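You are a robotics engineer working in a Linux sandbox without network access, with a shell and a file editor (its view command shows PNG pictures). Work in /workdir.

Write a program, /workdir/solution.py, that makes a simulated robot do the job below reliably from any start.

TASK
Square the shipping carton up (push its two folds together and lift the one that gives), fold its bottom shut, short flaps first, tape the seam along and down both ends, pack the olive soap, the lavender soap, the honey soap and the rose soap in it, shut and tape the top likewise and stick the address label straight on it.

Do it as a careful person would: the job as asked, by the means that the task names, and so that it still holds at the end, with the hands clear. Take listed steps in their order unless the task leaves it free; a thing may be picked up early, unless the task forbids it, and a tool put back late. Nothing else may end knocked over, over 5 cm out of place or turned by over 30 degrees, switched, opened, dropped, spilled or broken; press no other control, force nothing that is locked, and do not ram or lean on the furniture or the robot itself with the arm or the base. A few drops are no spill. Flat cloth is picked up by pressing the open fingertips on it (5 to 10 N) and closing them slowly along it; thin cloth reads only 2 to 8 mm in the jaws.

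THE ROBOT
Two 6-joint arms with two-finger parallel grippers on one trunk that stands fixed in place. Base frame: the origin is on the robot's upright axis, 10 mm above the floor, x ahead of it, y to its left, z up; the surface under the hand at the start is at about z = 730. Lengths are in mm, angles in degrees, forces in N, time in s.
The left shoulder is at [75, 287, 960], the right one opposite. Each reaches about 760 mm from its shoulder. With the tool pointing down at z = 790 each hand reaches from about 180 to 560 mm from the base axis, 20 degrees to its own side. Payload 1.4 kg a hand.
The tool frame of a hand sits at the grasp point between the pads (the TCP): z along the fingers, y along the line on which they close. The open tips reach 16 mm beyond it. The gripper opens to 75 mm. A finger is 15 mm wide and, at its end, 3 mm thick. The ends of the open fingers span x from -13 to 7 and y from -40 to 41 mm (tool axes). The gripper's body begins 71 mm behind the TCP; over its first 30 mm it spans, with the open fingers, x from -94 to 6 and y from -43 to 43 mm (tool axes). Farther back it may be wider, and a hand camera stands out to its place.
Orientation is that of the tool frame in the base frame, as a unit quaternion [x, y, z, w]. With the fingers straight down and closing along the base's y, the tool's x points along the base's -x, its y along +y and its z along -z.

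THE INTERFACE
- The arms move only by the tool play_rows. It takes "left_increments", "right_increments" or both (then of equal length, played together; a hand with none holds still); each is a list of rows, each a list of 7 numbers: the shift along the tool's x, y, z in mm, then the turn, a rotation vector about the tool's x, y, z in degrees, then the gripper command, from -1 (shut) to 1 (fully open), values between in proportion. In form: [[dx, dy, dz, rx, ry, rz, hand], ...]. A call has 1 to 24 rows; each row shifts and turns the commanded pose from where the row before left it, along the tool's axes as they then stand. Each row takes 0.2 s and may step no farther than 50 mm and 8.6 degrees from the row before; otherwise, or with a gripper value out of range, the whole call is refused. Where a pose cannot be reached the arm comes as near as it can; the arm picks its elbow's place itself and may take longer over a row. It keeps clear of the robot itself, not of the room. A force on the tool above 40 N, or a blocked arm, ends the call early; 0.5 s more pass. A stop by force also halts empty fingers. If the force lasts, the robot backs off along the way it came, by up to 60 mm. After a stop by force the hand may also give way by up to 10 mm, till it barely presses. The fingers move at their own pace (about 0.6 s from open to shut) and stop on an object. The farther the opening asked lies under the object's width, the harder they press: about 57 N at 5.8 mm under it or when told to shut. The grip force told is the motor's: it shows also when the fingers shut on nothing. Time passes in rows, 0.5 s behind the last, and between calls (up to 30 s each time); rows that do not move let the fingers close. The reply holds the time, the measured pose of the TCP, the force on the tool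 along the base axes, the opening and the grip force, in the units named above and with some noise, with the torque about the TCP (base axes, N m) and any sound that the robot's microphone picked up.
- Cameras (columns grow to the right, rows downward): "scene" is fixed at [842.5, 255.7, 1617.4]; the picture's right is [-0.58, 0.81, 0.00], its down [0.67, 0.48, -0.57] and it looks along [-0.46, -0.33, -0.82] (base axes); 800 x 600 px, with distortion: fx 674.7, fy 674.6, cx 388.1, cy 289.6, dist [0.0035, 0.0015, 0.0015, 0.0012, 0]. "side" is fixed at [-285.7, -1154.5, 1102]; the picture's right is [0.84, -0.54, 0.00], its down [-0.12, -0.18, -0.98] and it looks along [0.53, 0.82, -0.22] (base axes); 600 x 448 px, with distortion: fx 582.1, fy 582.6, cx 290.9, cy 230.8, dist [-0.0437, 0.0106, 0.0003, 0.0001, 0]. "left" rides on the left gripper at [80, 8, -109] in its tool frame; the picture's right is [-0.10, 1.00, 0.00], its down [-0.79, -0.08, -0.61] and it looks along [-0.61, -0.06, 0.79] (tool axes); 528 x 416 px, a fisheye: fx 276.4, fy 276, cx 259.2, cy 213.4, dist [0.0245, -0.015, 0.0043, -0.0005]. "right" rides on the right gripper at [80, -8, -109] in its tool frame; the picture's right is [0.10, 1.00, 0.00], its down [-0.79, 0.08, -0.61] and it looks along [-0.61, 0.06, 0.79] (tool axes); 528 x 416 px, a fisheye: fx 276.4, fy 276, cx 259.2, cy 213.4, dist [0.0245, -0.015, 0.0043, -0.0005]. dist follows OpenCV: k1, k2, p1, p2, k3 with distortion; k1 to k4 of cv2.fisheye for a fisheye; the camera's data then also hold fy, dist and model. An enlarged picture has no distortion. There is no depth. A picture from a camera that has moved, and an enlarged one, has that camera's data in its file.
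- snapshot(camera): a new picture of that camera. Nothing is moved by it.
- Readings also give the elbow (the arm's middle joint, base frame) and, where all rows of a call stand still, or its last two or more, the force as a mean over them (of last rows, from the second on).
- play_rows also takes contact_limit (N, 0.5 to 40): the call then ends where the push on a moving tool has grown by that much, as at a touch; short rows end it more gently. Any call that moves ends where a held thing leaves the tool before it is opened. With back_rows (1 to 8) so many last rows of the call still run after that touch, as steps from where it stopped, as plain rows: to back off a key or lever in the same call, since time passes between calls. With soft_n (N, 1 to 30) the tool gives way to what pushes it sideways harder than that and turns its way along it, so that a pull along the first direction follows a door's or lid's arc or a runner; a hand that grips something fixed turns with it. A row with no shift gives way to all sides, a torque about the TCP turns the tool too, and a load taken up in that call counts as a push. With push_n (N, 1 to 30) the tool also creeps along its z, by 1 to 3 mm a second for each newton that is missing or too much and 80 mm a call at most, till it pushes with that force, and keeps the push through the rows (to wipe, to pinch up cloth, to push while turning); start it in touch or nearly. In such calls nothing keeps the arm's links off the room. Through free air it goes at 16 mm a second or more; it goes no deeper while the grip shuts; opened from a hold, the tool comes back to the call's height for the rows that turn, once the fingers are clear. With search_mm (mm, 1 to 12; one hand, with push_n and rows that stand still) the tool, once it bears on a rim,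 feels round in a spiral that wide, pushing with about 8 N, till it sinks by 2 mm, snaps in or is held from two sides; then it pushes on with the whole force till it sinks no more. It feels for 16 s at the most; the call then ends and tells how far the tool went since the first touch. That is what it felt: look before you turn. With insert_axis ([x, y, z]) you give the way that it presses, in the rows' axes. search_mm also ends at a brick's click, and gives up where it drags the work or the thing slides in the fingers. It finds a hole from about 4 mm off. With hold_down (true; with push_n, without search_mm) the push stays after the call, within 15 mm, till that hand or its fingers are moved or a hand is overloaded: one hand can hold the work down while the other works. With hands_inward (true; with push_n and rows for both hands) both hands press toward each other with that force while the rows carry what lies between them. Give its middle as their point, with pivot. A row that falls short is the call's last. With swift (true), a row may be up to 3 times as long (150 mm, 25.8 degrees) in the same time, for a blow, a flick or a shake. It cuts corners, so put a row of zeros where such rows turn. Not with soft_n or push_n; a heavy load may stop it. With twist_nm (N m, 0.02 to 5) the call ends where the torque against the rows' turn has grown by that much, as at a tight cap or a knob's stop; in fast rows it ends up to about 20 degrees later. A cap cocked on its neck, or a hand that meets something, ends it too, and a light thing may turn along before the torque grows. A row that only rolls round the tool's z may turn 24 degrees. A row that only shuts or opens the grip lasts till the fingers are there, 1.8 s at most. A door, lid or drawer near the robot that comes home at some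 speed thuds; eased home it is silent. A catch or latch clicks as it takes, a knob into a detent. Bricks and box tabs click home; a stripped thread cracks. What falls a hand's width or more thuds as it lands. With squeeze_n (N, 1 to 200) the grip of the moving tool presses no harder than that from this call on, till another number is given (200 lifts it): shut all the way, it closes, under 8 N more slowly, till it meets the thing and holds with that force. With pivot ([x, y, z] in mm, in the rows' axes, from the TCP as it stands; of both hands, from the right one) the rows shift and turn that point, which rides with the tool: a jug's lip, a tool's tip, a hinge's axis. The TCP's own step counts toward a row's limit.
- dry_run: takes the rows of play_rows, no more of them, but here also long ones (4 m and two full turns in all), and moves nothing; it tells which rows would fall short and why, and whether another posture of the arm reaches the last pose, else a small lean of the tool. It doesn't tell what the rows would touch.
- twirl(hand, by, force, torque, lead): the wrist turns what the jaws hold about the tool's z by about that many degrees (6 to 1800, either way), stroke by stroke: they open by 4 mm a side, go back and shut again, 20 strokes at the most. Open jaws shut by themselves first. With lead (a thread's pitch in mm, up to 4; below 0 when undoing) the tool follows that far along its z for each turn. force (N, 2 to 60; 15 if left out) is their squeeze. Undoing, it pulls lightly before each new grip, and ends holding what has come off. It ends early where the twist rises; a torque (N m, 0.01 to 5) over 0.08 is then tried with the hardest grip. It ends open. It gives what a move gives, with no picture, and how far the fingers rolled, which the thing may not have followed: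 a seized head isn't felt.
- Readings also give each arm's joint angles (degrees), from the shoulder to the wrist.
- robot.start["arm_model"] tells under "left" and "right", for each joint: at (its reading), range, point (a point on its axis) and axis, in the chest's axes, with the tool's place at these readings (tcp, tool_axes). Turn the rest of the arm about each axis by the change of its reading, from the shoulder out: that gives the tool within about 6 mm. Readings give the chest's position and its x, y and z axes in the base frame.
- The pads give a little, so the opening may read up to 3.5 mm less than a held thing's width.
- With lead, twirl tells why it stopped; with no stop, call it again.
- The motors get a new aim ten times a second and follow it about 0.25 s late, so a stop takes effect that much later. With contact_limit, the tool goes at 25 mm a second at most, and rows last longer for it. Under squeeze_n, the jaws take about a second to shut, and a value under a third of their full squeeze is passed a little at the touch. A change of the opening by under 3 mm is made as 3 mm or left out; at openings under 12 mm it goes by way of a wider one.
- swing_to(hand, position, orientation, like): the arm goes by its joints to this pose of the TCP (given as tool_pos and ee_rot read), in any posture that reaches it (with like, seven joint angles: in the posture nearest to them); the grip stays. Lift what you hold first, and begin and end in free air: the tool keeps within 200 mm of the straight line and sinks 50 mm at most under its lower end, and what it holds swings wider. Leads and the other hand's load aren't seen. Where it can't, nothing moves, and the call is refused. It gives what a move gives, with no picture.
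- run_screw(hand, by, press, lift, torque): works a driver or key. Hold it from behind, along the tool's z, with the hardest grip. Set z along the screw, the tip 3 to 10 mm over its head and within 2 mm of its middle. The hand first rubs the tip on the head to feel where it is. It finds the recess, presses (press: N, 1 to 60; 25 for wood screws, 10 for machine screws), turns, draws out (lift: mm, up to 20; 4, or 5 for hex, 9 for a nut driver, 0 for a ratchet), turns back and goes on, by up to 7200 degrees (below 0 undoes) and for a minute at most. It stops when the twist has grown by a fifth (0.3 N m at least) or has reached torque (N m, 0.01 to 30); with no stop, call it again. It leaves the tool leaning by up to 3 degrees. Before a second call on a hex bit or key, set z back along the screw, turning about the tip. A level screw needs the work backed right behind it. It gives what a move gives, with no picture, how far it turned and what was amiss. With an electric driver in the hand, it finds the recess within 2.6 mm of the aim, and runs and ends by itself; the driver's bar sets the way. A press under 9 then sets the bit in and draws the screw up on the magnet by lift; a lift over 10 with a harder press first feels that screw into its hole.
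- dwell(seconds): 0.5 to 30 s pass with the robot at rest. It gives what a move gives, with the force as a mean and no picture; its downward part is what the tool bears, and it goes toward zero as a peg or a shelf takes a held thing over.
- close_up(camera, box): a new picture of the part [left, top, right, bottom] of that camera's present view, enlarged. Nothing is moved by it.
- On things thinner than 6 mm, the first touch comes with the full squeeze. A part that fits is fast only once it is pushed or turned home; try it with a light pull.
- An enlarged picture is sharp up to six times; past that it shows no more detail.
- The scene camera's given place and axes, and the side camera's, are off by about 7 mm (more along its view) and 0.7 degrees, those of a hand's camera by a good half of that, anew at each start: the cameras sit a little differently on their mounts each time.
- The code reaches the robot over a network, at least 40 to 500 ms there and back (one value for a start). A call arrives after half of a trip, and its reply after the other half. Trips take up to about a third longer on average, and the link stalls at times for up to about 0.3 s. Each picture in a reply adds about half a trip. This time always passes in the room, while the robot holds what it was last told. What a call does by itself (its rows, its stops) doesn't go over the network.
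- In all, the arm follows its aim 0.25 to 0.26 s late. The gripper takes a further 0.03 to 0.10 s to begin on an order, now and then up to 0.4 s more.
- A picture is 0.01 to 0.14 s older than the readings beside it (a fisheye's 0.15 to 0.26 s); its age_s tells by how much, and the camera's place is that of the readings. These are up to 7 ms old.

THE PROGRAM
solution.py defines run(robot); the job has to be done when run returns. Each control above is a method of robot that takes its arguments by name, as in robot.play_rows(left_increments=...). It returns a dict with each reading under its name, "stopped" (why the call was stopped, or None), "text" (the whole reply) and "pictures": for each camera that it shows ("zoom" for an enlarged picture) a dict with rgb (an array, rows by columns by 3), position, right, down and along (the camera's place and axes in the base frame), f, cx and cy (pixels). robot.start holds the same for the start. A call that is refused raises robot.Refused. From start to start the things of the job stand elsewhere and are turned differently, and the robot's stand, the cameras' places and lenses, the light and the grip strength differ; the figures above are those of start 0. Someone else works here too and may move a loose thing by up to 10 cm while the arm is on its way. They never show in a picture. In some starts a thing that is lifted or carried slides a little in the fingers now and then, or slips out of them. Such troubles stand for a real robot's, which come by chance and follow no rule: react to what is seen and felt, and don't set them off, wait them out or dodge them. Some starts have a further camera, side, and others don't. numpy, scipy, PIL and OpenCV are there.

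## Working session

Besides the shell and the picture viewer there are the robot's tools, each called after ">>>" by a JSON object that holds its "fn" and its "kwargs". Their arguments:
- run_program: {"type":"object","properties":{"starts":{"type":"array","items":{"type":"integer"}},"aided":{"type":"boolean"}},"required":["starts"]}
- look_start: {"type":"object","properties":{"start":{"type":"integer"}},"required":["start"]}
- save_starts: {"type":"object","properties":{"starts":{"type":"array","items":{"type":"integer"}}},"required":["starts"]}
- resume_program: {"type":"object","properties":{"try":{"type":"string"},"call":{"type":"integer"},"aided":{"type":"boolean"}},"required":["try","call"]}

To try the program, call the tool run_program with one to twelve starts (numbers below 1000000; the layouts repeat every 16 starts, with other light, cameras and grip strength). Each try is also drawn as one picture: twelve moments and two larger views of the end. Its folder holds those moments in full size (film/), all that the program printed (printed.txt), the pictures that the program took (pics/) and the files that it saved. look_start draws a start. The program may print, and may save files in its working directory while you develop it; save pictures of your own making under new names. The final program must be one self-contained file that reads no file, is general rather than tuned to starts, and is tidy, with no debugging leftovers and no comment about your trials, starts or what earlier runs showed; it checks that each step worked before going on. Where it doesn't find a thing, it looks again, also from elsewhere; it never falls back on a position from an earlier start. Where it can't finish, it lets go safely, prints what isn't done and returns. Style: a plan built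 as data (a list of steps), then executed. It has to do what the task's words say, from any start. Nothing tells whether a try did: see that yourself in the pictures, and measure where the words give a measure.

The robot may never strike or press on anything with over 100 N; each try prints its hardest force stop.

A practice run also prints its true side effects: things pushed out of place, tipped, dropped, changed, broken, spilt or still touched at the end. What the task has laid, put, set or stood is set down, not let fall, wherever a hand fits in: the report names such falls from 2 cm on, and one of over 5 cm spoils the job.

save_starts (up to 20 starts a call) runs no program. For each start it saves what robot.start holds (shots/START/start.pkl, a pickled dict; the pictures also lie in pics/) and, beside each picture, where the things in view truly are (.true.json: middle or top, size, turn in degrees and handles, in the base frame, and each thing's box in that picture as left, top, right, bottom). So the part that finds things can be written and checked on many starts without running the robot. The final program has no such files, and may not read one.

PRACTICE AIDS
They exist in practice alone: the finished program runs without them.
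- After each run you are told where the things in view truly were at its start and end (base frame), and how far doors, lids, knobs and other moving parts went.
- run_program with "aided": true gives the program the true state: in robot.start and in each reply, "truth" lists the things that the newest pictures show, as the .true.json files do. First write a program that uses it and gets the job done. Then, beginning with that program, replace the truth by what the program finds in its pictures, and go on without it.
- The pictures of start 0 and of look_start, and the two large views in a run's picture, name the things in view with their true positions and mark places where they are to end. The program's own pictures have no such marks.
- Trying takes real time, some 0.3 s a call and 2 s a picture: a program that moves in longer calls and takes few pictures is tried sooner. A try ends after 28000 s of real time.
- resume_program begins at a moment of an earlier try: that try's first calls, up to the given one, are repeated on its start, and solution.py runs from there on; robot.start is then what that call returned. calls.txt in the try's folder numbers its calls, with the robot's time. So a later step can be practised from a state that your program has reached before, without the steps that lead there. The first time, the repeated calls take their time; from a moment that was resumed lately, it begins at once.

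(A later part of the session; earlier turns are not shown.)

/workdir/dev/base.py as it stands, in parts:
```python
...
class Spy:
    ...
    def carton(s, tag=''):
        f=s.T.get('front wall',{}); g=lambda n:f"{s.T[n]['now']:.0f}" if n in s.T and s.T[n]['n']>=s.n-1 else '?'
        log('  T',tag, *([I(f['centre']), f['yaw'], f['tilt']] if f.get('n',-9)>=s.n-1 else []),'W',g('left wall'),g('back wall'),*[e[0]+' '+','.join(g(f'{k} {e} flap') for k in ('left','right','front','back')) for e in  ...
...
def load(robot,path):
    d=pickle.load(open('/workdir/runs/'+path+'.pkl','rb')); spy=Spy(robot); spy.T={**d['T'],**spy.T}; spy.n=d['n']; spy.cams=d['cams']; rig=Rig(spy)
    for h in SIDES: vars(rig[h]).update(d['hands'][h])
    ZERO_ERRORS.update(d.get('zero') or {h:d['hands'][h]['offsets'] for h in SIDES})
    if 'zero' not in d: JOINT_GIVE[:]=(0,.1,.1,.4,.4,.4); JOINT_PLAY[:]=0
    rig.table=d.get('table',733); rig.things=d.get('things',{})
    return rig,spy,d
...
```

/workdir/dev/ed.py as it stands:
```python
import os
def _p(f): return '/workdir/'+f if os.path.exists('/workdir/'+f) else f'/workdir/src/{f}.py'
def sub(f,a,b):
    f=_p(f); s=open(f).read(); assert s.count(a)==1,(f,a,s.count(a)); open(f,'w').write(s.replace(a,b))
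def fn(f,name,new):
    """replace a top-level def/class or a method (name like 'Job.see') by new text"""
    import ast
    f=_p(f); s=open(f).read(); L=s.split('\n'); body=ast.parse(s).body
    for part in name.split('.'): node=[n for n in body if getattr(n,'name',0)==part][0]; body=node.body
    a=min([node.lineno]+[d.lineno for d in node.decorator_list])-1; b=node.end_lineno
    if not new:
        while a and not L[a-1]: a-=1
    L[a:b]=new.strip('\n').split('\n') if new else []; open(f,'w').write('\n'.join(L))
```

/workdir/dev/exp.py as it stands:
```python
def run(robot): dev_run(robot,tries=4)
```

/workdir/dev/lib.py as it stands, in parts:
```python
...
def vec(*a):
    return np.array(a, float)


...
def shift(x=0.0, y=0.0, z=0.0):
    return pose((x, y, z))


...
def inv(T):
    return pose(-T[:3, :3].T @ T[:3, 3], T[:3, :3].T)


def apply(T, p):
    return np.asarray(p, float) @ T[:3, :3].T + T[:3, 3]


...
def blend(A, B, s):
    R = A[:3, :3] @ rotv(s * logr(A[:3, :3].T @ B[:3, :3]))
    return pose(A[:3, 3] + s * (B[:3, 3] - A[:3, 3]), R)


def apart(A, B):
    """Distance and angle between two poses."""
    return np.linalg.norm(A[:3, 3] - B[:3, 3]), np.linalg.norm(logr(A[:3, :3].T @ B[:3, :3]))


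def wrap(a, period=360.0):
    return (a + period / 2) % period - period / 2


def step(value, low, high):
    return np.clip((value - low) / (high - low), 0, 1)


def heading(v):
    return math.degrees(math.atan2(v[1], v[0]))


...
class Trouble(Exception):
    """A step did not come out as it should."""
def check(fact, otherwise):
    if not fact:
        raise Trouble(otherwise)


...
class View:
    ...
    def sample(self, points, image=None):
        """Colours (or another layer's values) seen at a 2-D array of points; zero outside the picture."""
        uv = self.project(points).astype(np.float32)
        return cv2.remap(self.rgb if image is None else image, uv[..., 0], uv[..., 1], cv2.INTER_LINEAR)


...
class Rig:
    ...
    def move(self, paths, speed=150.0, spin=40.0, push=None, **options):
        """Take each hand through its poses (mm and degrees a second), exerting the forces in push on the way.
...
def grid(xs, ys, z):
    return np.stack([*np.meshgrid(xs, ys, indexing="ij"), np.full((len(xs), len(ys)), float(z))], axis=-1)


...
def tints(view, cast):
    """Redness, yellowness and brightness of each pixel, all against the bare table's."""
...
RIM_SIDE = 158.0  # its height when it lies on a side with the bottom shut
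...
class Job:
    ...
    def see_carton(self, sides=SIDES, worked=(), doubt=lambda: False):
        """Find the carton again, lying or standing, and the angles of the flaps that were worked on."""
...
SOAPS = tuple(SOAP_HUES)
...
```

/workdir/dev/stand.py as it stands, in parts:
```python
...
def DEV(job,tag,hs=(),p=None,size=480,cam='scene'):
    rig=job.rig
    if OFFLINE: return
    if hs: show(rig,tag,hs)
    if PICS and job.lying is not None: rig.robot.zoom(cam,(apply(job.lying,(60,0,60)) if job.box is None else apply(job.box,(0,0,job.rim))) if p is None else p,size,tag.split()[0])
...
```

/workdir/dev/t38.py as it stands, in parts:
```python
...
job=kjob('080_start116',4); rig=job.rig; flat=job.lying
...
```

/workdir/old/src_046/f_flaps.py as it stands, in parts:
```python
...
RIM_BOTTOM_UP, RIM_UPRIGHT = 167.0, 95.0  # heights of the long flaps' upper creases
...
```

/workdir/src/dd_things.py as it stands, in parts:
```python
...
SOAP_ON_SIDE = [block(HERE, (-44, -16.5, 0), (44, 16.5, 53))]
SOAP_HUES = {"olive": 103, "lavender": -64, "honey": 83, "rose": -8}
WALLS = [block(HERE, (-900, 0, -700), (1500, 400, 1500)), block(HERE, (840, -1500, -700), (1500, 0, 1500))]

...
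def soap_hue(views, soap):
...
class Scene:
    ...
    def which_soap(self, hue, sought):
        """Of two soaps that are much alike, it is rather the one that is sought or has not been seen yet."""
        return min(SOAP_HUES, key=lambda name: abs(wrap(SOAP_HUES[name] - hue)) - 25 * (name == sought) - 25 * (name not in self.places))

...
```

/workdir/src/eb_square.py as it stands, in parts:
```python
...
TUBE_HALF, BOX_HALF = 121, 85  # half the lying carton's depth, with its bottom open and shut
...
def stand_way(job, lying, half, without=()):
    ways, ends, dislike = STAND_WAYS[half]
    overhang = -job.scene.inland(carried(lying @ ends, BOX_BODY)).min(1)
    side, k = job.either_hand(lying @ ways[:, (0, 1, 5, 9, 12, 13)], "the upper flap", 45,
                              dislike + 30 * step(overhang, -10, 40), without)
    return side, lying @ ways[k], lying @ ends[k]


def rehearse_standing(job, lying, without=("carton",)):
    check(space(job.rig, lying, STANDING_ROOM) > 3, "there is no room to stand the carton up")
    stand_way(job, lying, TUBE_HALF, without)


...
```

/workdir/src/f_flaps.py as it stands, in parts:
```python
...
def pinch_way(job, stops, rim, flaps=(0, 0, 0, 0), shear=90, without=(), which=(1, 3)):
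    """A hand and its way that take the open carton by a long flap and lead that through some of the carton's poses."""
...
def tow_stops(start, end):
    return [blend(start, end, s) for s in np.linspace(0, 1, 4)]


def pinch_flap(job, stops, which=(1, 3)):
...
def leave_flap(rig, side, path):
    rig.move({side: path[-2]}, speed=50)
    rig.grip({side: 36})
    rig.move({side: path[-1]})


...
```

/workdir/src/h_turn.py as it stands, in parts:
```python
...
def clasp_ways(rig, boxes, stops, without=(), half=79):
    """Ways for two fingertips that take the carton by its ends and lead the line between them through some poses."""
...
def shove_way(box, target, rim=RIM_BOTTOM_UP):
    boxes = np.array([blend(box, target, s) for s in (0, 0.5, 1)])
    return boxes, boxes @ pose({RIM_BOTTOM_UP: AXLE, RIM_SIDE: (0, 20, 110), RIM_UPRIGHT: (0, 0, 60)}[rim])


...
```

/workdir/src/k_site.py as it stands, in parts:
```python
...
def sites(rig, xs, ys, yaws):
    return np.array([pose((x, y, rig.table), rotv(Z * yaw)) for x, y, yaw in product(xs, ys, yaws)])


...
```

View /workdir/dev/m.png

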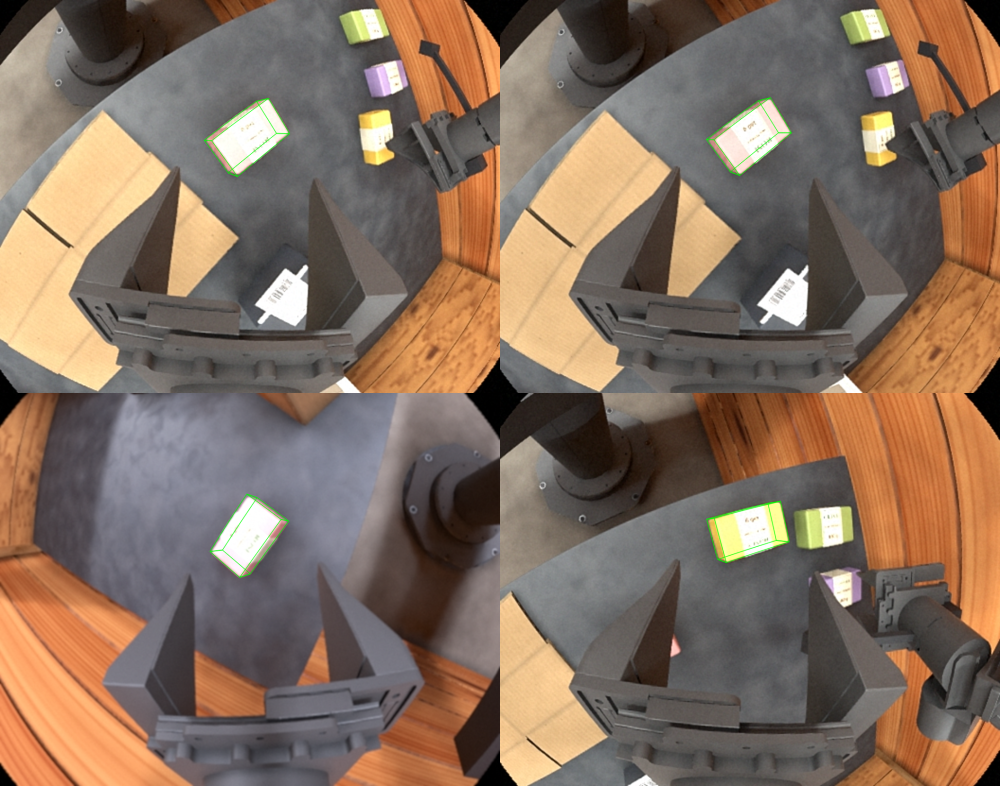

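```bash
cd /workdir; python3 - <<'E'
import pickle,numpy as np
out=pickle.load(open('/tmp/hues.pkl','rb'))
for n in ('olive','honey','rose','lavender'):
    print(n,np.percentile([np.hypot(o[4],o[5]) for o in out if o[2]==n],[0,2,10,50,100]).round(2))
E
grep -n "soap_hue\|which_soap" src/*.py dev/base.py dev/fake*.py dev/stand.py; cat src/k_site.py
```

```text
olive [0.33 0.33 0.36 0.41 0.48]
honey [0.23 0.35 0.43 0.53 0.73]
rose [0.01 0.04 0.09 0.25 0.37]
lavender [0.14 0.23 0.27 0.32 0.38]
src/dd_things.py:47:def soap_hue(views, soap):
src/dd_things.py:108:    def which_soap(self, hue, sought):
src/dd_things.py:118:            found = self.which_soap(soap_hue(views, place), name) if name in SOAP_HUES else name
src/k_site.py:194:    for name, place in zip(alike, sorted((scene[name] for name in alike), key=lambda place: soap_hue(views, place))):


# ---------------------------------------------------------------- where to work

WOBBLES = ((0, 0, 0), (7, 7, 3), (-7, -7, 3), (7, -7, -3), (-7, 7, -3))


def sites(rig, xs, ys, yaws):
    return np.array([pose((x, y, rig.table), rotv(Z * yaw)) for x, y, yaw in product(xs, ys, yaws)])


def space(rig, poses, body):
    """How far a body stays from the things that are not to be moved."""
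    return distance(carried(poses, body), rig.solids("carton", *SOAPS)).min(-1)


def wanting(value, least, plenty):
    """A penalty that is nothing where there is plenty, and huge under the least."""
    return 6 * step(value, plenty, least) + 100 * (value < least) + np.maximum(0, least - value)


def first_workable(poses, dislike, rehearse, what):
    """The least disliked pose at and round which a rehearsal goes through; those near one that fails are tried later."""
    best = (0, None)
    for _ in range(60):
        k, passed = dislike.argmin(), 0
        with suppress(Trouble):
            for wobble in WOBBLES:
                rehearse(slid(poses[k], wobble))
                passed += 1
        best = max(best, (passed * (1 if dislike[k] < 100 else 0.1), k), key=lambda tried: tried[0])
        if passed == len(WOBBLES):
            break
        away = np.linalg.norm((poses - poses[k])[:, :2] * (100, 100, 0, 1), axis=(1, 2))
        dislike = dislike + 1000 * (away < 1) + 2 * step(away, 60, 0)
    check(best[0], f"there is no room to {what}")
    log('  site', what.split()[0], I(poses[best[1]][:2, 3]), round(heading(poses[best[1]][:3, 0])), 'd', round(dislike[best[1]] % 1000), *[best[0]] * (best[0] < 5))
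    return poses[best[1]]


def work_site(job):
    rig = job.rig
    boxes = sites(rig, range(400, 521, 10), range(-300, 41, 20), range(-64, -45, 3))
    taping = np.minimum(*(stroke_marks(rig, boxes @ shift(0, 0, rim + 4), SOAPS) for rim in (RIM_BOTTOM_UP, RIM_UPRIGHT)))
    dislike = (wanting(space(rig, boxes, BOX_BODY), 18, 50) + wanting(taping, 1, 18)
               + wanting(job.scene.inland(carried(boxes, BOX_BODY)).min(1), -15, 25)
               + np.abs(yaws_of(boxes) + 53) / 3 + np.linalg.norm(boxes[:, :2, 3] - (425, -150), axis=1) / 30)

    def rehearse(box):
        clasp_ways(rig, *shove_way(box, box), SOAPS)
        for rim in (RIM_BOTTOM_UP, RIM_UPRIGHT):
            wedge_way(rig, box, rim, SOAPS)
            rehearse_tape(rig, box @ turn(Z, -3 * (rim == RIM_BOTTOM_UP)), rim, SOAPS)  # folding turns the empty carton a little
        for rim, k in product((RIM_BOTTOM_UP, RIM_UPRIGHT), range(4)):
            ramp_way(rig, box, rim, k, SOAPS)

    return first_workable(boxes, dislike, rehearse, "shut the carton")


def turning_site(job):
    rig, work = job.rig, job.sites["work"]
    boxes = sites(rig, range(350, 501, 15), range(-290, 81, 25), (-94, -86, -78, -70, -62))
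    dislike = (wanting(space(rig, boxes, ROLL_ROOM), 18, 45) + wanting(job.scene.inland(carried(boxes, BOX_BODY)).min(1), -15, 15)
               + np.abs(yaws_of(boxes) + 82) / 6 + np.linalg.norm((boxes - work)[:, :2, 3], axis=1) / 30)

    def rehearse(box):
        rehearse_turn(job, box, SOAPS)
        clasp_ways(rig, *shove_way(work, box), SOAPS)

    return first_workable(boxes, dislike, rehearse, "turn the carton over")


def packing_site(job):
    rig, work, rolled = job.rig, job.sites["work"], job.sites["turn"] @ ROLLED
    boxes = sites(rig, range(320, 481, 15), range(-140, 101, 20), range(-146, -113, 8))
    reach = inverse("left", boxes[:, None, None] @ PACK_POSES[:2, np.abs(PACKINGS[:, 1]) == 12])[1].max(2).min(1)
    across = np.array([wrap(heading(box[:3, 3] - ARM_BASE["left"]) - heading(box[:3, 1])) for box in boxes])
    ways = np.array([[blend(box, end, s) for end in (work, rolled) for s in (0.25, 0.5, 0.75)] for box in boxes])
    dislike = (wanting(space(rig, boxes, BOX_BODY), 15, 45) + wanting(space(rig, ways, BOX_BODY).min(1), 5, 25)
               + wanting(job.scene.inland(carried(boxes, BOX_BODY)).min(1), -60, 10) + wanting(reach, 2, 15)
               + wanting(-np.abs(across), -14, -5) + np.linalg.norm((boxes - work)[:, :2, 3], axis=1) / 40)

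    def rehearse(box):
        for k in range(4):
            berth_pose(rig, box, k, 4)
        for start, end in ((rolled, box), (box, work)):
            pinch_way(job, tow_stops(start, end), RIM_UPRIGHT, without=SOAPS)

    return first_workable(boxes, dislike, rehearse, "pack the carton")


def squaring_site(job):
    rig, flat = job.rig, job.lying
    poses = np.concatenate([[flat], sites(rig, range(320, 501, 15), range(-280, 81, 20), range(-104, -63, 8))])
    room = Room(rig.table, rig.solids("carton", *SOAPS))
    marks = [(room.ease(side, (poses[:, None, None] @ ways[:, judged]).reshape(len(poses) * len(ways), -1, 4, 4), opening)
              .reshape(len(poses), -1) - leaning_dislike(ways)).max(1)
             for side, ways, judged, opening in (("left", HOLD_WAYS, [0, 2], 0), ("right", LIFT_WAYS, [0, 2, 10, 13, 17], 75))]
    dislike = (wanting(space(rig, poses, SQUARING_ROOM), 12, 40)
               + wanting(job.scene.inland(carried(poses, TUBE_BODY)).min(1), -10, 15) + 2 * wanting(np.min(marks, axis=0), 3, 20)
               + np.abs(yaws_of(poses) + 88) / 8 + np.linalg.norm((poses - flat)[:, :2, 3], axis=1) / 80)
    dislike += 2 * wanting(carried(poses, [(0, -121, 0)])[:, 0, 0], 262, 300) + wanting(-poses[:, 1, 3] + job.scene["label"][1, 3], -80, 100)
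    ways = np.array([[dragged(flat, T, s) for s in (0.35, 0.7)] for T in poses])
    dislike += 15 * step(space(rig, ways, FLAT_BODY[::2]).min(1), 15, -15)
    dislike[0] -= 4
    for k in np.flatnonzero(dislike < dislike.min() + 5):
        with suppress(Trouble):
            for wobble in WOBBLES:
                rehearse_standing(job, slid(poses[k], wobble), SOAPS)
            dislike[k] -= 5

    def rehearse(lying):
        room.choose("left", lying @ HOLD_WAYS, "the fold")
        room.choose("right", lying @ LIFT_WAYS, "the fold", 75)
        clasp_ways(rig, *shove_way(lying, lying, RIM_SIDE), SOAPS, TUBE_HALF)

    return first_workable(poses, dislike, rehearse, "square the carton")


def standing_site(job):
    rig, square = job.rig, job.sites["square"]
    poses = np.concatenate([[square], sites(rig, range(380, 501, 15), range(-280, 81, 20), range(-112, -71, 8))])
    dislike = (wanting(space(rig, poses, STANDING_ROOM), 12, 35)
               + wanting(space(rig, [blend(square, T, 0.5) for T in poses], TUBE_BODY), 8, 25)
               + wanting(job.scene.inland(carried(poses, TUBE_BODY)).min(1), -10, 15)
               + np.linalg.norm((poses - square)[:, :2] * (100, 100, 0, 1), axis=(1, 2)) / 50)

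    def rehearse(lying):
        rehearse_standing(job, lying, SOAPS)
        clasp_ways(rig, *shove_way(square, lying, RIM_SIDE), SOAPS, TUBE_HALF)

    return first_workable(poses, dislike, rehearse, "stand the carton up")


def choose_sites(job):
    job.sites["work"] = work_site(job)
    job.sites["turn"] = turning_site(job)
    job.sites["pack"] = packing_site(job)
    job.sites["square"] = squaring_site(job)
    job.sites["stand"] = standing_site(job)


def make_room(job):
    """Move the soaps that lie where the carton or the hands have to go, or out of the left hand's reach."""
    scene, work, turning, square = job.scene, job.sites["work"], job.sites["turn"], job.sites["square"]
    zones = [block(blend(work, turning, s), (-134, -99, 0), (134, 99, 50)) for s in (0, 0.5)]
    zones += [block(turning, (-140, -120, 0), (140, 130, 50)), block(job.sites["pack"], (-160, -110, 0), (160, 110, 50))]
    if job.box is None:
        zones += [block(square, (-170, -55, 0), (320, 55, 50)), block(job.sites["stand"], (-132, -135, 0), (132, 150, 50))]
        zones += [block(dragged(job.lying, square, s), (-111 - 18 * s, -121 - 18 * s, 0), (261 + 18 * s, 121 + 18 * s, 50))
                  for s in (0.33, 0.67, 1)]
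    slack = 0
    for _ in range(12):
        handy = {name: [within_reach(job, side, name) for side in SIDES] for name in SOAPS}
        amiss = [name for name in SOAPS if not handy[name][0] or distance(apply(scene[name], SOAP_OUTLINE), zones).min() < -slack]
        if not amiss:
            return
        name = max(amiss, key=lambda name: (any(handy[name]), not handy[name][0]))
        job.see(name)
        if not within_reach(job, "left", name):
            fetch_soap(job, name, soap_grasp(-30))
            continue
        spots = free_spots(job, name, zones, slack)
        crowding = (np.linalg.norm(spots[:, None, :2, 3] - spots[:, :2, 3], axis=-1) < 100).sum(1) / max(len(spots), 1)
        way = shift_way(job, name, spots, np.minimum(distance(spots[:, :3, 3], zones), 110) / 15 - np.linspace(0, 3, len(spots))
                        + np.clip(left_marks(job, name, spots, PACK_GRASP), 0, 15) - 8 * (len(amiss) - 1) * crowding)
        if way:
            shift_soap(job, name, *way)
        else:
            slack += 8
    raise Trouble("a soap is still in the way")


def look_round(job):
    """Calibrate the arms on the table's things, and find them all."""
    rig, scene = job.rig, job.scene
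    views, disagreement = survey(rig)
    check(disagreement < 0.6, "the pictures of the table do not agree")
    record(job, 'survey', views)
    find_all(job, views)


def find_all(job, views):
    rig, scene = job.rig, job.scene
    for view in views:
        note_robot(view, rig[view.side].mount @ rig[view.side].mount_error)
    scene.find_table(views)
    missing = [name for name in KINDS if name not in scene.places and not scene.find(name, views)]
    if missing:
        views += job.overview()
    for name in missing:
        check(scene.find(name, views), f"the {name} is not to be seen")
    alike = ("honey", "olive")
    for name, place in zip(alike, sorted((scene[name] for name in alike), key=lambda place: soap_hue(views, place))):
        scene.note(name, place)
    job.note_tube(scene["carton"], 2)
```

```bash
cd /workdir; python3 - <<'E'
import sys; sys.path.insert(0,'dev')
from ed import *
fn('src/dd_things.py','soap_hue','''def soap_tint(views, soap):
    ends = apply(soap, grid((-38, -30, 30, 38), (-16, 0, 16), 26))
    total = vec(0, 0, 1e-9)
    for view in views:
        sure = view.sample(ends, view.clear) * (view.place[2, 3] - soap[2, 3])**2 / apart(view.place, soap)[0]**3
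        total += [*((view.sample(ends, tint) * sure).sum() for tint in view.tints[:2]), sure.sum()]
    return total[:2] / total[2]
''')
fn('src/dd_things.py','Scene.which_soap','''    def which_soap(self, tint, place, sought):
        """Of two soaps that are much alike, it is rather the one that is sought, lay there or has not been seen yet.

        Glare bleaches rose and lavender, but not the other two."""
        def unlikeness(name):
            off = abs(wrap(SOAP_HUES[name] - heading(tint)))
            off += (90 * (name in YELLOWISH) - off) * step(np.linalg.norm(tint), 0.2, 0)
            return off - 25 * (name == sought) - 25 * (name not in self.places or apart(self[name], place)[0] < 20)

        return min(SOAP_HUES, key=unlikeness)
''')
sub('src/dd_things.py','self.which_soap(soap_hue(views, place), name)','self.which_soap(soap_tint(views, place), place, name)')
sub('src/dd_things.py','''"honey": 83, "rose": -8}
''','''"honey": 80, "rose": -8}
YELLOWISH = ("honey", "olive")
''')
sub('src/k_site.py','''    alike = ("honey", "olive")
    for name, place in zip(alike, sorted((scene[name] for name in alike), key=lambda place: soap_hue(views, place))):
''','''    by_hue = sorted((scene[name] for name in YELLOWISH), key=lambda place: heading(soap_tint(views, place)))
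    for name, place in zip(YELLOWISH, by_hue):
''')
E
cat src/f_flaps.py; cat src/eb_square.py
```

```text
# ---------------------------------------------------------------- folding the flaps

RAMP = ((0, 0, 7.5), (12, 0, 7), (26, 4, 5.5), (40, 10, 4.5), (55, 11, 4), (68, 15, 4))  # flap angle, hand's turn, force


def ramp_ways(k, places):
    """Ways to fold a flap by its top edge under a sloping side of the shut fingers, and the forces that it takes.

    The push is so steep that the light carton stays put. The ways are given from the middle of the carton's rim."""
    flap, end = CREASES[k], 90 if k % 2 else 118
    fingers = FINGERS[:28, :3] @ np.swapaxes(ATTITUDES, 1, 2)
    tips = fingers[np.arange(len(fingers)), (fingers[:, :8] @ vec(sn(25), 0, -cs(25))).argmax(1)]
    behind = fingers[:, 8:] - tips[:, None]
    slopes = np.degrees(np.arctan2(behind[..., 2], behind[..., 0]))
    paths = []
    for i in np.flatnonzero(np.abs(slopes.min(1) - 27) < 4):
        ramp = behind[i, slopes[i].argmin()]
        ramp = 17 * ramp / math.hypot(ramp[0], ramp[2])
        path = [pose(rotv(Y * a) @ (-4, 0, 75), rotv(Y * flatter)) @ pose(-tips[i] - ramp, ATTITUDES[i])
                for a, flatter, _ in RAMP]
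        path += [pose(rotv(Y * a) @ (-4, -ramp[1], 57), rotv(Y * flatter)) @ pose(-tips[i], ATTITUDES[i])
                 for a, flatter in np.linspace((80, 15), (end, 0), 3)]
        paths += [flap @ shift(0, place, 0) @ np.array(path) for place in places]
    stages = [(force, 14) for *_, force in RAMP] + [(5, 90 - a) for a in np.linspace(80, end, 3)]
    return np.array(paths), np.array([flap[:3, :3] @ rotv(Y * -slant) @ -Z * force * (1.4 if k % 2 else 1) for force, slant in stages])


def wedge_ways():
    """Ways to hold both short flaps down, one with the fingertips and one with the heel of the fingers."""
    poses = []
    for roll, skew in product(range(0, 19, 6), range(-24, 9, 4)):
        R = rotv(Z * skew) @ rotv(X * roll) @ rotv(Y * 33) @ down()
        tip, heel = R @ (-6, 0, 16), R @ (-94, 0, -52)
        poses += [pose(vec(0, y, -2) - (*(tip + heel)[:2] / 2, heel[2]), R) for y in range(25, 44, 3)]
    return np.stack([shift(0, 0, 90) @ poses, poses], 1)


RAMP_WAYS = [ramp_ways(k, places) for k, places in enumerate(((0,), (20, 40), (-15, 0), (70, 85)))]
RAMP_SIDES = ("right", "right", "right", "left")
WEDGE_WAYS = wedge_ways()


def ramp_way(rig, box, rim, k, without=(), other=None):
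    flaps = carton_solids(box, rim, (0, 0, 0, 0))[1:]
    body, end = block(box, (-114, -79, 0), (114, 79, rim - 25)), block(box, (60, -79, 0), (114, 79, rim - 4))
    near = (flaps[1:], [body], [*flaps[1::2], end], [flaps[1], body])[k]
    paths = box @ shift(0, 0, rim) @ RAMP_WAYS[k][0]
    judged = [0, 2, 4] if k == 3 else [0, 2, 4, 6, 8]
    room = Room(rig.table, rig.solids("carton", *without) + near, other, RAMP_WAYS[k][1][judged] @ box[:3, :3].T)
    return room.choose(RAMP_SIDES[k], paths, "a flap", judged=judged, dislike=8 * paths[:, 0, 2, 2])


def wedge_way(rig, box, rim, without=()):
    beside = carton_solids(box, rim, (90, -8, 90, 30))[2::2]
    overlaid = np.maximum(-17 - carried(WEDGE_WAYS[:, 1], PALM[:8, :3])[..., 1].min(1), 0)  # by the near flap, as that comes down
    return Room(rig.table, rig.solids("carton", *without) + beside).choose(
        "right", box @ shift(0, 0, rim) @ WEDGE_WAYS, "the short flaps", dislike=8 * WEDGE_WAYS[:, 0, 2, 2] + 3 * overlaid)


class Ramp:
    """One hand's way over one flap, from where that flap stands."""

    def __init__(self, job, k):
        self.rig, self.side = job.rig, RAMP_SIDES[k]
        self.path = ramp_way(job.rig, job.box, job.rim, k, other=job.rig.room(self.side).other)
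        self.forces = RAMP_WAYS[k][1] @ job.box[:3, :3].T
        self.done = int(np.argmin([abs(angle + 4 - job.flaps[k]) for angle, *_ in RAMP]))
        outward = 75 * sn(min(0, job.flaps[k] + 4)) * flap_frame(job.box, k, job.rim)[:3, 0]
        self.path[0, :3, 3] += outward
        job.rig[self.side].opening = 0
        job.rig.travel(self.side, shift(0, 0, 40) @ self.path[self.done])
        job.rig.move({self.side: shift(0, 0, 8) @ self.path[self.done]}, speed=60)

    def go(self, until=9):
        part = slice(self.done, until)
        self.rig.move({self.side: self.path[part]}, speed=40, push={self.side: (self.forces[part], TIP)})
        self.done = until

    def lag(self):
        log('   lag', round(apart(self.rig[self.side].pose, self.rig[self.side].goal)[0]))
        return apart(self.rig[self.side].pose, self.rig[self.side].goal)[0]

    def lean_aside(self, solids):
        """Keep the flap down, but turn the hand about its fingertips, away from some solids."""
        last, rig = self.path[-1], self.rig
        turns = np.array(list(product(range(-30, 31, 10), repeat=3)))
        poses = np.array([touching(apply(last, TIP), rotv(by) @ last[:3, :3]) for by in turns])
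        points = carried(poses, np.vstack([FINGERS[8:], PALM])[:, :3])
        rise = (points[..., 2] - apply(last, TIP)[2]) / np.linalg.norm(points - apply(last, TIP), axis=-1)
        dislike = np.linalg.norm(turns, axis=1) / 5 + wanting(rise.min(1), 0.1, 0.25) - np.minimum(distance(points[:, 8:], solids).min(1), 25)
        aside = rig.room(self.side, "carton").choose(self.side, poses[:, None], "a flap", dislike=dislike)
        log('   aside', I(logr(aside[0][:3, :3] @ last[:3, :3].T)), round(distance(apply(aside[0], FINGERS[16:, :3]), solids).min()))
        rig.move({self.side: aside}, push={self.side: (self.forces[-1], TIP)})


def pinch_way(job, stops, rim, flaps=(0, 0, 0, 0), shear=90, without=(), which=(1, 3)):
    """A hand and its way that take the open carton by a long flap and lead that through some of the carton's poses."""
    ways = list(product(which, (1, -1), (0, -35, 35), range(-45, 46, 15)))
    grasps = np.array([flap_frame(HERE, k, rim, shear) @ turn(Y, flaps[k] * (abs(flaps[k]) > 16))
                       @ touching(vec(-2, place, 48), rotv(X * tilt) @ axes(-Z, way * X)) for k, way, place, tilt in ways])
    stops = np.array([shift(0, 0, 55) @ stops[0], *stops, shift(0, 0, 55) @ stops[-1]])
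    solids = carton_solids(HERE, rim, flaps, shear)
    cramped = distance(carried(grasps, FINGERS[:, :3]), solids[1::2]).min(1) < 12
    cramped |= (distance(carried(grasps, PALM[:, :3]), solids) - PALM[:, 3]).min(1) < 10
    side, k = job.either_hand(stops @ grasps[~cramped, None], "a flap", 46, np.abs(ways)[~cramped, 2:].sum(1) / 15, without)
    return side, stops @ grasps[~cramped][k]


def tow_stops(start, end):
    return [blend(start, end, s) for s in np.linspace(0, 1, 4)]


def pinch_flap(job, stops, which=(1, 3)):
    rig = job.rig
    side, path = pinch_way(job, stops, job.rim, job.flaps, job.shear, which=which)
    job.approach({side: path}, 46)
    rig.move({side: path[1]}, speed=80)
    rig.grip({side: 0})
    check(rig[side].width > 1, "the flap is not in the fingers")
    return side, path


def leave_flap(rig, side, path):
    rig.move({side: path[-2]}, speed=50)
    rig.grip({side: 36})
    rig.move({side: path[-1]})


def spread_flaps(job):
    """Bend the long flaps a little outward, so that the short ones pass between them."""
    for k in (1, 3):
        crease = flap_frame(HERE, k, job.rim, job.shear)
        side, path = pinch_flap(job, [job.box, job.box @ crease @ turn(Y, -22) @ inv(crease), job.box], [k])
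        job.rig.move({side: path[1:3]}, speed=40, push={side: (-6 * Z, TIP)})
        DEV(job, 'spread', [side])
        leave_flap(job.rig, side, path)
        job.flaps[k] = 0
        job.see_carton([side])


def tow_box(job, site):
    """Take the open carton to a site: through the air while it is empty, since the table's drag would skew it."""
    rig, site = job.rig, job.sites[site]
    for allowed in (1, 1.3, 2):
        gap, angle = apart(job.box, site)
        if gap < 12 * allowed and angle < 3.5 * allowed:
            return
        side, path = pinch_flap(job, tow_stops(job.box, site))
        rig.move({side: shift(0, 0, 3 if job.packed else 24) @ path[1:-1]}, speed=80, spin=30)
        DEV(job, 'towed', [side])
        if job.packed:
            rig.move({side: path[-2] @ inv(rig[side].pose) @ path[-2]}, speed=50)  # makes up for the arm's lag
        leave_flap(rig, side, path)
        job.box = site
        job.see_carton([side])
    check(apart(job.box, site)[0] < 25, "the carton does not follow the hand")


def fold_short(job, k):
    rig, enough = job.rig, 58 if job.rim == RIM_BOTTOM_UP else 45  # the soaps stop the top flaps early
    if job.flaps[k] > enough:
        return
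    if job.attempt:
        tow_box(job, "work")
    if job.attempt % 2 and job.flaps[k] < 20:
        spread_flaps(job)
    job.free("left")
    ramp = Ramp(job, k)
    if job.packed:
        ramp.path[-1] = blend(*ramp.path[-2:], 0.5)
    ramp.go(4)
    check(ramp.lag() < (35 if job.attempt else 15), "a short flap is jammed")
    ramp.go()
    rig.rest(2.0)
    DEV(job, 'short', 'right')
    rig.move({"right": shift(0, 0, 70) @ rig["right"].goal})
    job.flaps[k] = enough + 15
    job.see_carton(["right"], [k], lambda: job.flaps[k] <= enough)
    check(job.flaps[k] > enough, "a short flap has not taken its fold")


def fold_long(job):
    rig = job.rig
    if min(job.flaps[1::2]) > 40:
        return
    shove_box(job, job.sites["work"], lambda: check_site(job.box, job.sites["work"], 55))
    if job.flaps[3] < 35:
        wedge = wedge_way(rig, job.box, job.rim)
        job.approach({"right": wedge}, 0)
        rig.move({"right": wedge[1]}, speed=60, push={"right": (-6 * Z, (-50, 0, -18))})
        DEV(job, "wedge")
        near = Ramp(job, 3)
        near.go(4)
        DEV(job, "near55")
        rig.move({"right": [pose(8 * job.box[:3, 1]) @ blend(wedge[1], wedge[0], s) for s in (0.1, 1)]}, speed=80)
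        rig.move({"right": shift(0, -120, 0) @ wedge[0]})
    else:
        job.free("right")
        near = Ramp(job, 3)
    near.go()
    check(near.lag() < 35, "the carton has slid from under the left hand")
    near.lean_aside([flap_solids(job.box, job.rim, (0, angle, 0, 0))[1] for angle in range(0, 90, 10)])
    job.flaps = [90, job.flaps[1], 90, 90]
    job.see_carton(["right"])
    Ramp(job, 1).go()
    DEV(job, "both")
    rig.rest(1.5)
    rig.move({side: shift(0, 0, 80) @ rig[side].goal for side in SIDES}, speed=80)
    job.note_box(flaps=(88, 53, 88, 53))
    job.free("right")
    job.see_carton(["left"], [1, 3], lambda: min(job.flaps[1::2]) <= 40)
    check(min(job.flaps[1::2]) > 40, "a long flap has not taken its fold")


# ---------------------------------------------------------------- squaring the carton up

FLAT_BODY = lattice((-111, -121, 0), (261, 121, 10))
TUBE_BODY = lattice((-114, -121, 0), (114, 121, 158))
BOX_BODY = lattice((-114, -79, 0), (114, 79, 170))
SQUARING_ROOM = np.array([(x, y, z) for z in (5, 40, 75, 110) for y in np.linspace(-121, 121, 9)
                          for x in np.linspace(-111 - 1.2 * z, 261, 2 + 16 * (abs(y) > 120))])  # round what the walls sweep
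STANDING_ROOM = np.array([(x, y, z) for z in (5, 40, 75, 110, 150) for x in np.linspace(-114, 114, 9)
                          for y in np.linspace(-121, 121 + 0.36 * z, 2 + 8 * (abs(x) > 113))])
ON_TOP = fingertips(Z, 25)
LIFT = ((2, 2), (10, 2), (10, 10), (16, 12), (8, 20), (4, 35), (2, 50), (2, 70), (2, 90))  # push, wall's angle
BEND = (97, 105, 115, 125, 133)
TUBE_HALF, BOX_HALF = 121, 85  # half the lying carton's depth, with its bottom open and shut


def leaning(out, tilt, across, stops, pitches):
    """Ways along some x and z of a fingertip that closes across a fold, the hand leaning away from the carton."""
    return np.array([[touching(vec(x, 0, z), rotv(X * pitch) @ axes(-out * sn(tilt) - Z * cs(tilt), way * out), (0, way * across, 16))
                      for x, z in stops] for pitch in pitches for way in (1, -1)])


def leaning_dislike(ways):
    return 20 * np.abs(ways[:, 0, 1, 2])


def lift_ways(shear):
    """The outer one of the open fingers comes down beside the fold and leads it round."""
    x, z = 120 + 150 * cs(shear), 150 * sn(shear) - 5
    return leaning(X, 20, 39, [(x, z + 60), (x, z + 14), (x, z), (x - 3, z + 9 - 6 * sn(shear))]
                   + [(102 + 150 * cs(a), 4 + 150 * sn(a)) for a in (*(max(a, shear) for _, a in LIFT), *BEND)], (0, -8, 8))


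HOLD_WAYS = leaning(-X, 28, 3, ((-135, 60), (-124, 14), (-124, 0), (-118, 1)), (0, -8, 8, 16))
LIFT_WAYS = lift_ways(2)


def tipped(angle, back, half=TUBE_HALF):
    """The lying carton on its way up onto its far end, drawn back so that it comes to stand short of where it lay."""
    return shift(0, -(half + 79 + back) * step(angle, 20, 60), 0) @ turn(X, -angle, (0, half, 0))


def stand_ways(half):
    """Ways to hook the upper long flap, pinch it and bring it up; where each leaves the carton; how much it is disliked."""
    stops = [(0, 65, 0, 36), (0, 65, 12, -12), (10, 65, 20, -12), (13, 65, 13, -12), (17, 65, 5, -12), (20, 65, 0, -12)]
    stops += [(a, 90 - a, 0, -12) for a in range(30, 91, 10)] + [(90, 0, 0, 36)]  # carton's angle, hand's tilt, the edge in its axes
    for pitch, way, place, back in product(range(-45, 46, 9), (1, -1), (0, -25, 25), (0, 35, 70)):
        path = np.array([touching(apply(tipped(a, back, half), (place, -half, 156)),
                                  axes(Y * sn(tilt) - Z * cs(tilt), way * Y) @ rotv(Y * pitch), (-8, -way * across, deep))
                         for a, tilt, across, deep in stops])
        standing = block(shift(0, -back, 0), (-114, -79, 0), (114, 79, 2 * half))
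        if (distance(apply(path[-2], PALM[:, :3]), [standing]) - PALM[:, 3]).min() > 10:
            yield path, shift(0, -back, 0), abs(pitch) / 7 + abs(place) / 8 + back / 35


STAND_WAYS = {half: [np.array(part) for part in zip(*stand_ways(half))] for half in (TUBE_HALF, BOX_HALF)}


def stand_way(job, lying, half, without=()):
    ways, ends, dislike = STAND_WAYS[half]
    overhang = -job.scene.inland(carried(lying @ ends, BOX_BODY)).min(1)
    side, k = job.either_hand(lying @ ways[:, (0, 1, 5, 9, 12, 13)], "the upper flap", 45,
                              dislike + 30 * step(overhang, -10, 40), without)
    return side, lying @ ways[k], lying @ ends[k]


def rehearse_standing(job, lying, without=("carton",)):
    check(space(job.rig, lying, STANDING_ROOM) > 3, "there is no room to stand the carton up")
    stand_way(job, lying, TUBE_HALF, without)


def dragged(start, end, share):
    """The flat carton on its way from one pose to another, turning about its middle."""
    return blend(start @ shift(75), end @ shift(75), share) @ shift(-75)


def drag_way(rig, side, start, end, places):
    """The easiest way for a fingertip that presses on the flat carton while it goes from one pose to another."""
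    presses = np.concatenate([shift(x, y, 8 + min(5, (x + 110) / 30)) @ ON_TOP[::5] for x, y in product(places, (0, -35, 35))])
    stops = [shift(0, 0, 45) @ start] + [dragged(start, end, s) for s in np.linspace(0, 1, 5)] + [shift(0, 0, 45) @ end]
    return Room(rig.table, rig.solids("carton"), push=-6 * Z).choose(
        side, stops @ presses[:, None], "the flat carton", judged=(1, 3, 5), dislike=30 * presses[:, 2, 2] - np.abs(presses[:, 0, 3] - 75) / 40)


def drag_ways(rig, start, site):
    """Both hands' ways as far toward the site as they can go; else one hand's, which brings the carton nearer to the other."""
    lag = 10 / max(vec(*apart(start, site)) @ (1, 2), 15)  # the carton trails the fingertips by this share of the way
    for share in (1 + lag, 0.6, 0.3):
        with suppress(Trouble):
            return {side: drag_way(rig, side, start, dragged(start, site, share), places)
                    for side, places in zip(SIDES, ((-60, -10), (210, 160)))}
    side = min(SIDES, key=lambda side: from_base(side, start @ shift(75)))
    nearer = pose(70 * unit((400, -50, rig.table) - apply(start, (75, 0, 0)))) @ start
    return {side: drag_way(rig, side, start, nearer, (75,))}


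def drag_flat(job):
    """Slide the flat carton, under the fingertips, to where it is to be squared up."""
    rig, site = job.rig, job.sites["square"]
    for allowed in np.linspace(1, 1.6, 7):
        gap, angle = apart(job.lying, site)
        roomy = space(rig, job.lying, SQUARING_ROOM) > min(15, space(rig, site, SQUARING_ROOM) - 5 * allowed**2)
        if job.shear > 20 or gap < 15 * allowed and angle < 5 * allowed and roomy:
            return
        paths = drag_ways(rig, job.lying, site)
        job.approach(paths, 0)
        rig.move({side: path[1] for side, path in paths.items()}, speed=50)
        for part in (1, slice(2, -1)):
            rig.move({side: path[part] for side, path in paths.items()}, speed=60, spin=20,
                     push={side: (-6 * Z, TIP) for side in paths})
        rig.ease_off(*paths)
        rig.move({side: path[-1] for side, path in paths.items()})
        side, path = paths.popitem()
        job.note_tube(path[-2] @ inv(path[1]) @ job.lying, 2)
        job.see_carton()
    raise Trouble("the flat carton does not follow the fingers")


def square_up(job):
    """Push the two folds together, lift the one that gives, and take it well past upright, so that it springs back square."""
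    if job.shear > 76:
        return
    if job.attempt:
        drag_flat(job)
    rig, lying, flat = job.rig, job.lying, job.shear < 15
    room, along = Room(rig.table, rig.solids("carton")), lying[:3, 0]
    hold = room.choose("left", lying @ HOLD_WAYS, "the fold", dislike=leaning_dislike(HOLD_WAYS))
    lift = room.choose("right", lying @ lift_ways(2 if flat else job.shear), "the fold", 75, dislike=leaning_dislike(LIFT_WAYS))
    finger = vec(0, 39 * np.sign(lift[0][:3, 1] @ along), 16)
    job.approach({"left": hold, "right": lift}, {"left": 0, "right": 75})
    rig.move({"left": hold[1], "right": lift[1]}, speed=80)
    hold = shift(0, 0, rig.feel_table("left", hold[2])) @ hold
    rig.move({"left": hold[3]}, speed=20)
    if flat:
        lift = shift(0, 0, rig.feel_table("right", lift[2]) + job.fold_level) @ lift
    rig.move({"right": lift[3]}, speed=20)
    for T, (force, angle) in zip(lift[4:], LIFT):
        force = force if flat or angle > job.shear else 2
        rig.move({"left": hold[3], "right": T}, speed=50,
                 push={"left": (0.7 * force * along - 6 * Z, TIP), "right": (-force * along, TIP)})
        log_lift(job, lift, angle)
        slipped = flat and angle < 12 and (apply(T, finger) - apply(rig["right"].pose, finger)) @ along > 28
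        job.fold_level -= 2.5 * slipped
        check(not slipped, "the finger has slipped over the fold")
    bend = lift[-len(BEND):]
    weight = {"right": (-5 * Z, finger)}  # keeps the carton from sliding
    rig.move({"right": bend[0]}, speed=30, push=weight)
    show(rig, 'pressed', 'right')
    rig.move({"left": hold[1::-1]})
    job.note_tube(lying, 97)
    job.free("left", bend)
    rig.move({"right": bend}, speed=50, push=weight)
    rig.rest(2.0)
    DEV(job, 'bent', 'right')
    rig.move({"right": [*shift(0, 0, 3) @ bend[::-1], shift(0, 0, 70) @ bend[0]]}, speed=70)
    job.note_tube(lying, 85)
    job.free("right")
    job.see_carton(["left"])
    job.fold_level += 1.5
    check(job.shear > 76, "the carton does not stay square" if job.shear > 15 else "the fold has not given")


def lift_flap(job, lying, half):
    """Stand the lying carton up by its upper flap; tells where it should then be."""
    rig = job.rig
    side, path, box = stand_way(job, lying, half)
    job.approach({side: path}, 45)
    rig.move({side: path[1:3]}, speed=60)
    for T, opening in zip(path[3:], (30, 15, 0)):
        rig[side].opening = opening
        rig.move({side: T}, speed=60, squeeze_n=200)
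    DEV(job, 'pinched', [side])
    check(rig[side].width > 1, "the flap is not in the fingers")
    rig.move({side: path[6:-1]}, speed=100)
    rig.grip({side: 30})
    rig.move({side: path[-1]})
    return box


def stand_up(job):
    """Stand the squared carton on its top flaps."""
    if job.box is None:
        shove_box(job, job.sites["stand"], lambda: rehearse_standing(job, job.lying))
        job.box, job.rim = lift_flap(job, job.lying, TUBE_HALF), RIM_BOTTOM_UP
        job.see_carton()
```

```bash
cd /workdir; python3 - <<'E'
import sys; sys.path.insert(0,'dev')
from ed import *
fn('src/f_flaps.py','tow_box','''def tow_end(job, site):
    """As far toward a site as one hand can take the carton."""
    for share in (1, 0.65, 0.35):
        with suppress(Trouble):
            pinch_way(job, tow_stops(job.box, blend(job.box, site, share)), job.rim, job.flaps, job.shear)
            return blend(job.box, site, share)
    raise Trouble("no hand has a clear way to a flap")


def tow_box(job, site):
    """Take the open carton to a site: through the air while it is empty, since the table's drag would skew it."""
    rig, site = job.rig, job.sites[site]
    for allowed in (1, 1.3, 1.6, 2):
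        gap, angle = apart(job.box, site)
        if gap < 12 * allowed and angle < 3.5 * allowed:
            return
        end = tow_end(job, site)
        side, path = pinch_flap(job, tow_stops(job.box, end))
        rig.move({side: shift(0, 0, 3 if job.packed else 24) @ path[1:-1]}, speed=80, spin=30)
        DEV(job, 'towed', [side])
        if job.packed:
            rig.move({side: path[-2] @ inv(rig[side].pose) @ path[-2]}, speed=50)  # makes up for the arm's lag
        leave_flap(rig, side, path)
        job.box = end
        job.see_carton([side])
    check(apart(job.box, site)[0] < 25, "the carton does not follow the hand")
''')
sub('src/k_site.py','''        rehearse_standing(job, lying, SOAPS)
        clasp_ways(rig, *shove_way(square, lying, RIM_SIDE), SOAPS, TUBE_HALF)
''','''        box = rehearse_standing(job, lying, SOAPS)
        clasp_ways(rig, *shove_way(square, lying, RIM_SIDE), SOAPS, TUBE_HALF)
        pinch_way(job, tow_stops(box, blend(box, job.sites["work"], 0.65)), RIM_BOTTOM_UP, without=SOAPS)
''')
sub('src/eb_square.py','''    stand_way(job, lying, TUBE_HALF, without)
''','''    return stand_way(job, lying, TUBE_HALF, without)[2]
''')
E
dev/mk.sh dev/exp.py; sed -n 1,200p dev/fake.py | head -5; SHOW=site timeout 400 python3 dev/fake.py 104 2>&1 | tail -12; cat src/h_turn.py
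```

```text
"""offline dry run of the whole PLAN on cached scenes: perfect tracking, no pictures. usage: fake.py layout [first last]"""
import os,sys,pickle,time; os.environ['OFFLINE']='1'; os.environ['OMP_NUM_THREADS']=os.environ['OPENBLAS_NUM_THREADS']='1'; os.chdir('/tmp'); sys.path.insert(0,'/workdir')
import solution as S, numpy as np
class Fake:
    class Refused(Exception): pass
L104 robot 1031s cpu 92s shut 480,-140 -52 d 16|turn 395,-140 -78 d 4|pack 380,-120 -138 d 8|square 410,-160 -72 d 8|stand 380,-180 -112 d 7|label 400,-230 -90 d 4


# ---------------------------------------------------------------- turning the carton over

END_TIPS = {side: pose(114 * out) @ fingertips(out, 8) for side, out in zip(SIDES, (-X, X))}
AXLE = vec(0, -50, 108)  # held here between two fingertips, the carton swings round by its own weight
ROLL = np.array([shift(0, y, 108 * cs(a) + 129 * sn(a) + clear) @ turn(X, -a) @ pose(-AXLE) for a, y, clear in
                 ((0, -50, 0), (25, -58, 5), (50, -68, 14), (63, -31, 8), (76, 5, 5), (90, 40, 2))])
ROLL_STOPS = np.array([pose(apply(T, AXLE), rotv(X * a)) for T, a in zip(ROLL, (22, 0, -22, -22, -22, -22))])
ROLLED = shift(0, 17, 0)
ROLL_ROOM = carried(ROLL, BOX_BODY[::2]).reshape(-1, 3)


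def clasp_ways(rig, boxes, stops, without=(), half=79):
    """Ways for two fingertips that take the carton by its ends and lead the line between them through some poses."""
    rooms = [Room(rig.table, rig.solids("carton", *without) + [block(box, (-98, -half, 0), (98, half, 171))])
             for box in (boxes[0], *boxes, boxes[-1])]
    paths = {}
    for side, out in zip(SIDES, (-X, X)):
        ways = np.array([stops[0] @ pose(24 * out), *stops, stops[-1] @ pose(24 * out)]) @ END_TIPS[side][:, None]
        keep = inverse(side, ways)[1].min(1) > 1
        marks = np.min([room.ease(side, ways[keep, k:k + 1]) for k, room in enumerate(rooms)], axis=0)
        check(marks.max(initial=0) > 6, f"no clear way leads the {side} hand to the carton's end")
        tips = END_TIPS[side][keep]
        paths[side] = ways[keep][(np.where(marks > 6, marks, -99) - 15 * tips[:, :3, 2] @ out - 40 * slipping(tips, out)).argmax()]
    return paths


def clasp(job, boxes, stops, half=79):
    rig, paths = job.rig, clasp_ways(job.rig, boxes, stops, (), half)
    along = np.array([stops[0], *stops, stops[-1]])[:, :3, 0]
    job.approach(paths, 0)
    for part, force, speed in ((1, 0, 40), (1, 9, 20), (slice(2, -1), 9, 60), (-2, 0, 40), (-1, 0, 80)):
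        pushes = {side: (s * force * along[part], TIP) for side, s in zip(SIDES, (1, -1))}
        poses = {side: path[part].copy() for side, path in paths.items()}
        for side in SIDES:
            poses[side][..., :3, 3] += pushes[side][0] / 3
        rig.move(poses, speed=speed, spin=30, push=pushes)
        if speed == 60: DEV(job, 'clasp', SIDES, stops[-1][:3, 3], 550)


def shove_way(box, target, rim=RIM_BOTTOM_UP):
    boxes = np.array([blend(box, target, s) for s in (0, 0.5, 1)])
    return boxes, boxes @ pose({RIM_BOTTOM_UP: AXLE, RIM_SIDE: (0, 20, 110), RIM_UPRIGHT: (0, 0, 60)}[rim])


def rehearse_turn(job, box, without=()):
    check(distance(apply(box, ROLL_ROOM), job.rig.solids("carton", *without)).min() > 10, "there is no room to roll the carton")
    clasp_ways(job.rig, box @ ROLL, box @ ROLL_STOPS, without)
    stand_way(job, box @ ROLLED, BOX_HALF, without)


def check_site(box, site, allowed):
    check(vec(*apart(box, site)) @ (1, 2) < allowed, "the carton is not where it should be")


def shove_box(job, site, rehearse):
    """Slide the carton to a site, unless a rehearsal goes through where it stands."""
    for _ in range(3):
        with suppress(Trouble):
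            return rehearse()
        if job.box is None:
            clasp(job, *shove_way(job.lying, site, RIM_SIDE), TUBE_HALF)
            job.note_tube(site, job.shear)
        else:
            clasp(job, *shove_way(job.box, site, job.rim))
            job.box = site
        job.see_carton()
    raise Trouble("the carton does not follow the hands")


def see_stance(job):
    """Tell by the tape on its end which way up the carton is."""
    job.see_carton()
    for side, out in (("right", 1), ("left", -1))[::1 - 2 * (job.attempt % 2)]:
        with suppress(Trouble):
            points = apply(job.box, [(114 * out, y, z) for y in (-50, 50) for z in (25, 145)])
            view = job.watch([side], points, 35, 300, toward=out * job.box[:3, 0])
            shares = {rim: taped_share([view], job.box @ bottom @ end_face(90 - 90 * out), DOWN_END) for rim, bottom in
                      ((RIM_BOTTOM_UP, shift(0, 0, 171)), (RIM_SIDE, shift(0, 85, 79) @ turn(X, -90)), (RIM_UPRIGHT, turn(X, 180)))}
            record(job, 'stance', [view])
            if max(shares.values()) > 0.6:
                job.rim = max(shares, key=lambda rim: (shares[rim], rim == job.rim))
                return job.note_box(flaps=[90 * (job.rim == RIM_BOTTOM_UP)] * 4)
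    raise Trouble("it is not to be seen which way up the carton is")


def roll_box(job):
    """Roll the carton onto its side, its opening toward the robot."""
    if job.rim != RIM_BOTTOM_UP:
        return
    shove_box(job, job.sites["turn"], lambda: rehearse_turn(job, job.box))
    clasp(job, job.box @ ROLL, job.box @ ROLL_STOPS)
    job.box, job.rim, job.shear = job.box @ ROLLED, RIM_SIDE, 90
    see_stance(job)
    check(job.rim != RIM_BOTTOM_UP, "the carton has not rolled")


def right_box(job):
    """Stand the carton on its shut bottom."""
    if job.rim == RIM_SIDE:
        site = job.sites["turn"] @ ROLLED
        with suppress(Trouble):
            shove_box(job, site, lambda: check_site(job.box, site, 40 / (1 + job.attempt)))
        job.box, job.rim = lift_flap(job, job.box, BOX_HALF), RIM_UPRIGHT
        see_stance(job)
    check(job.rim == RIM_UPRIGHT, "the carton has not come upright")
```

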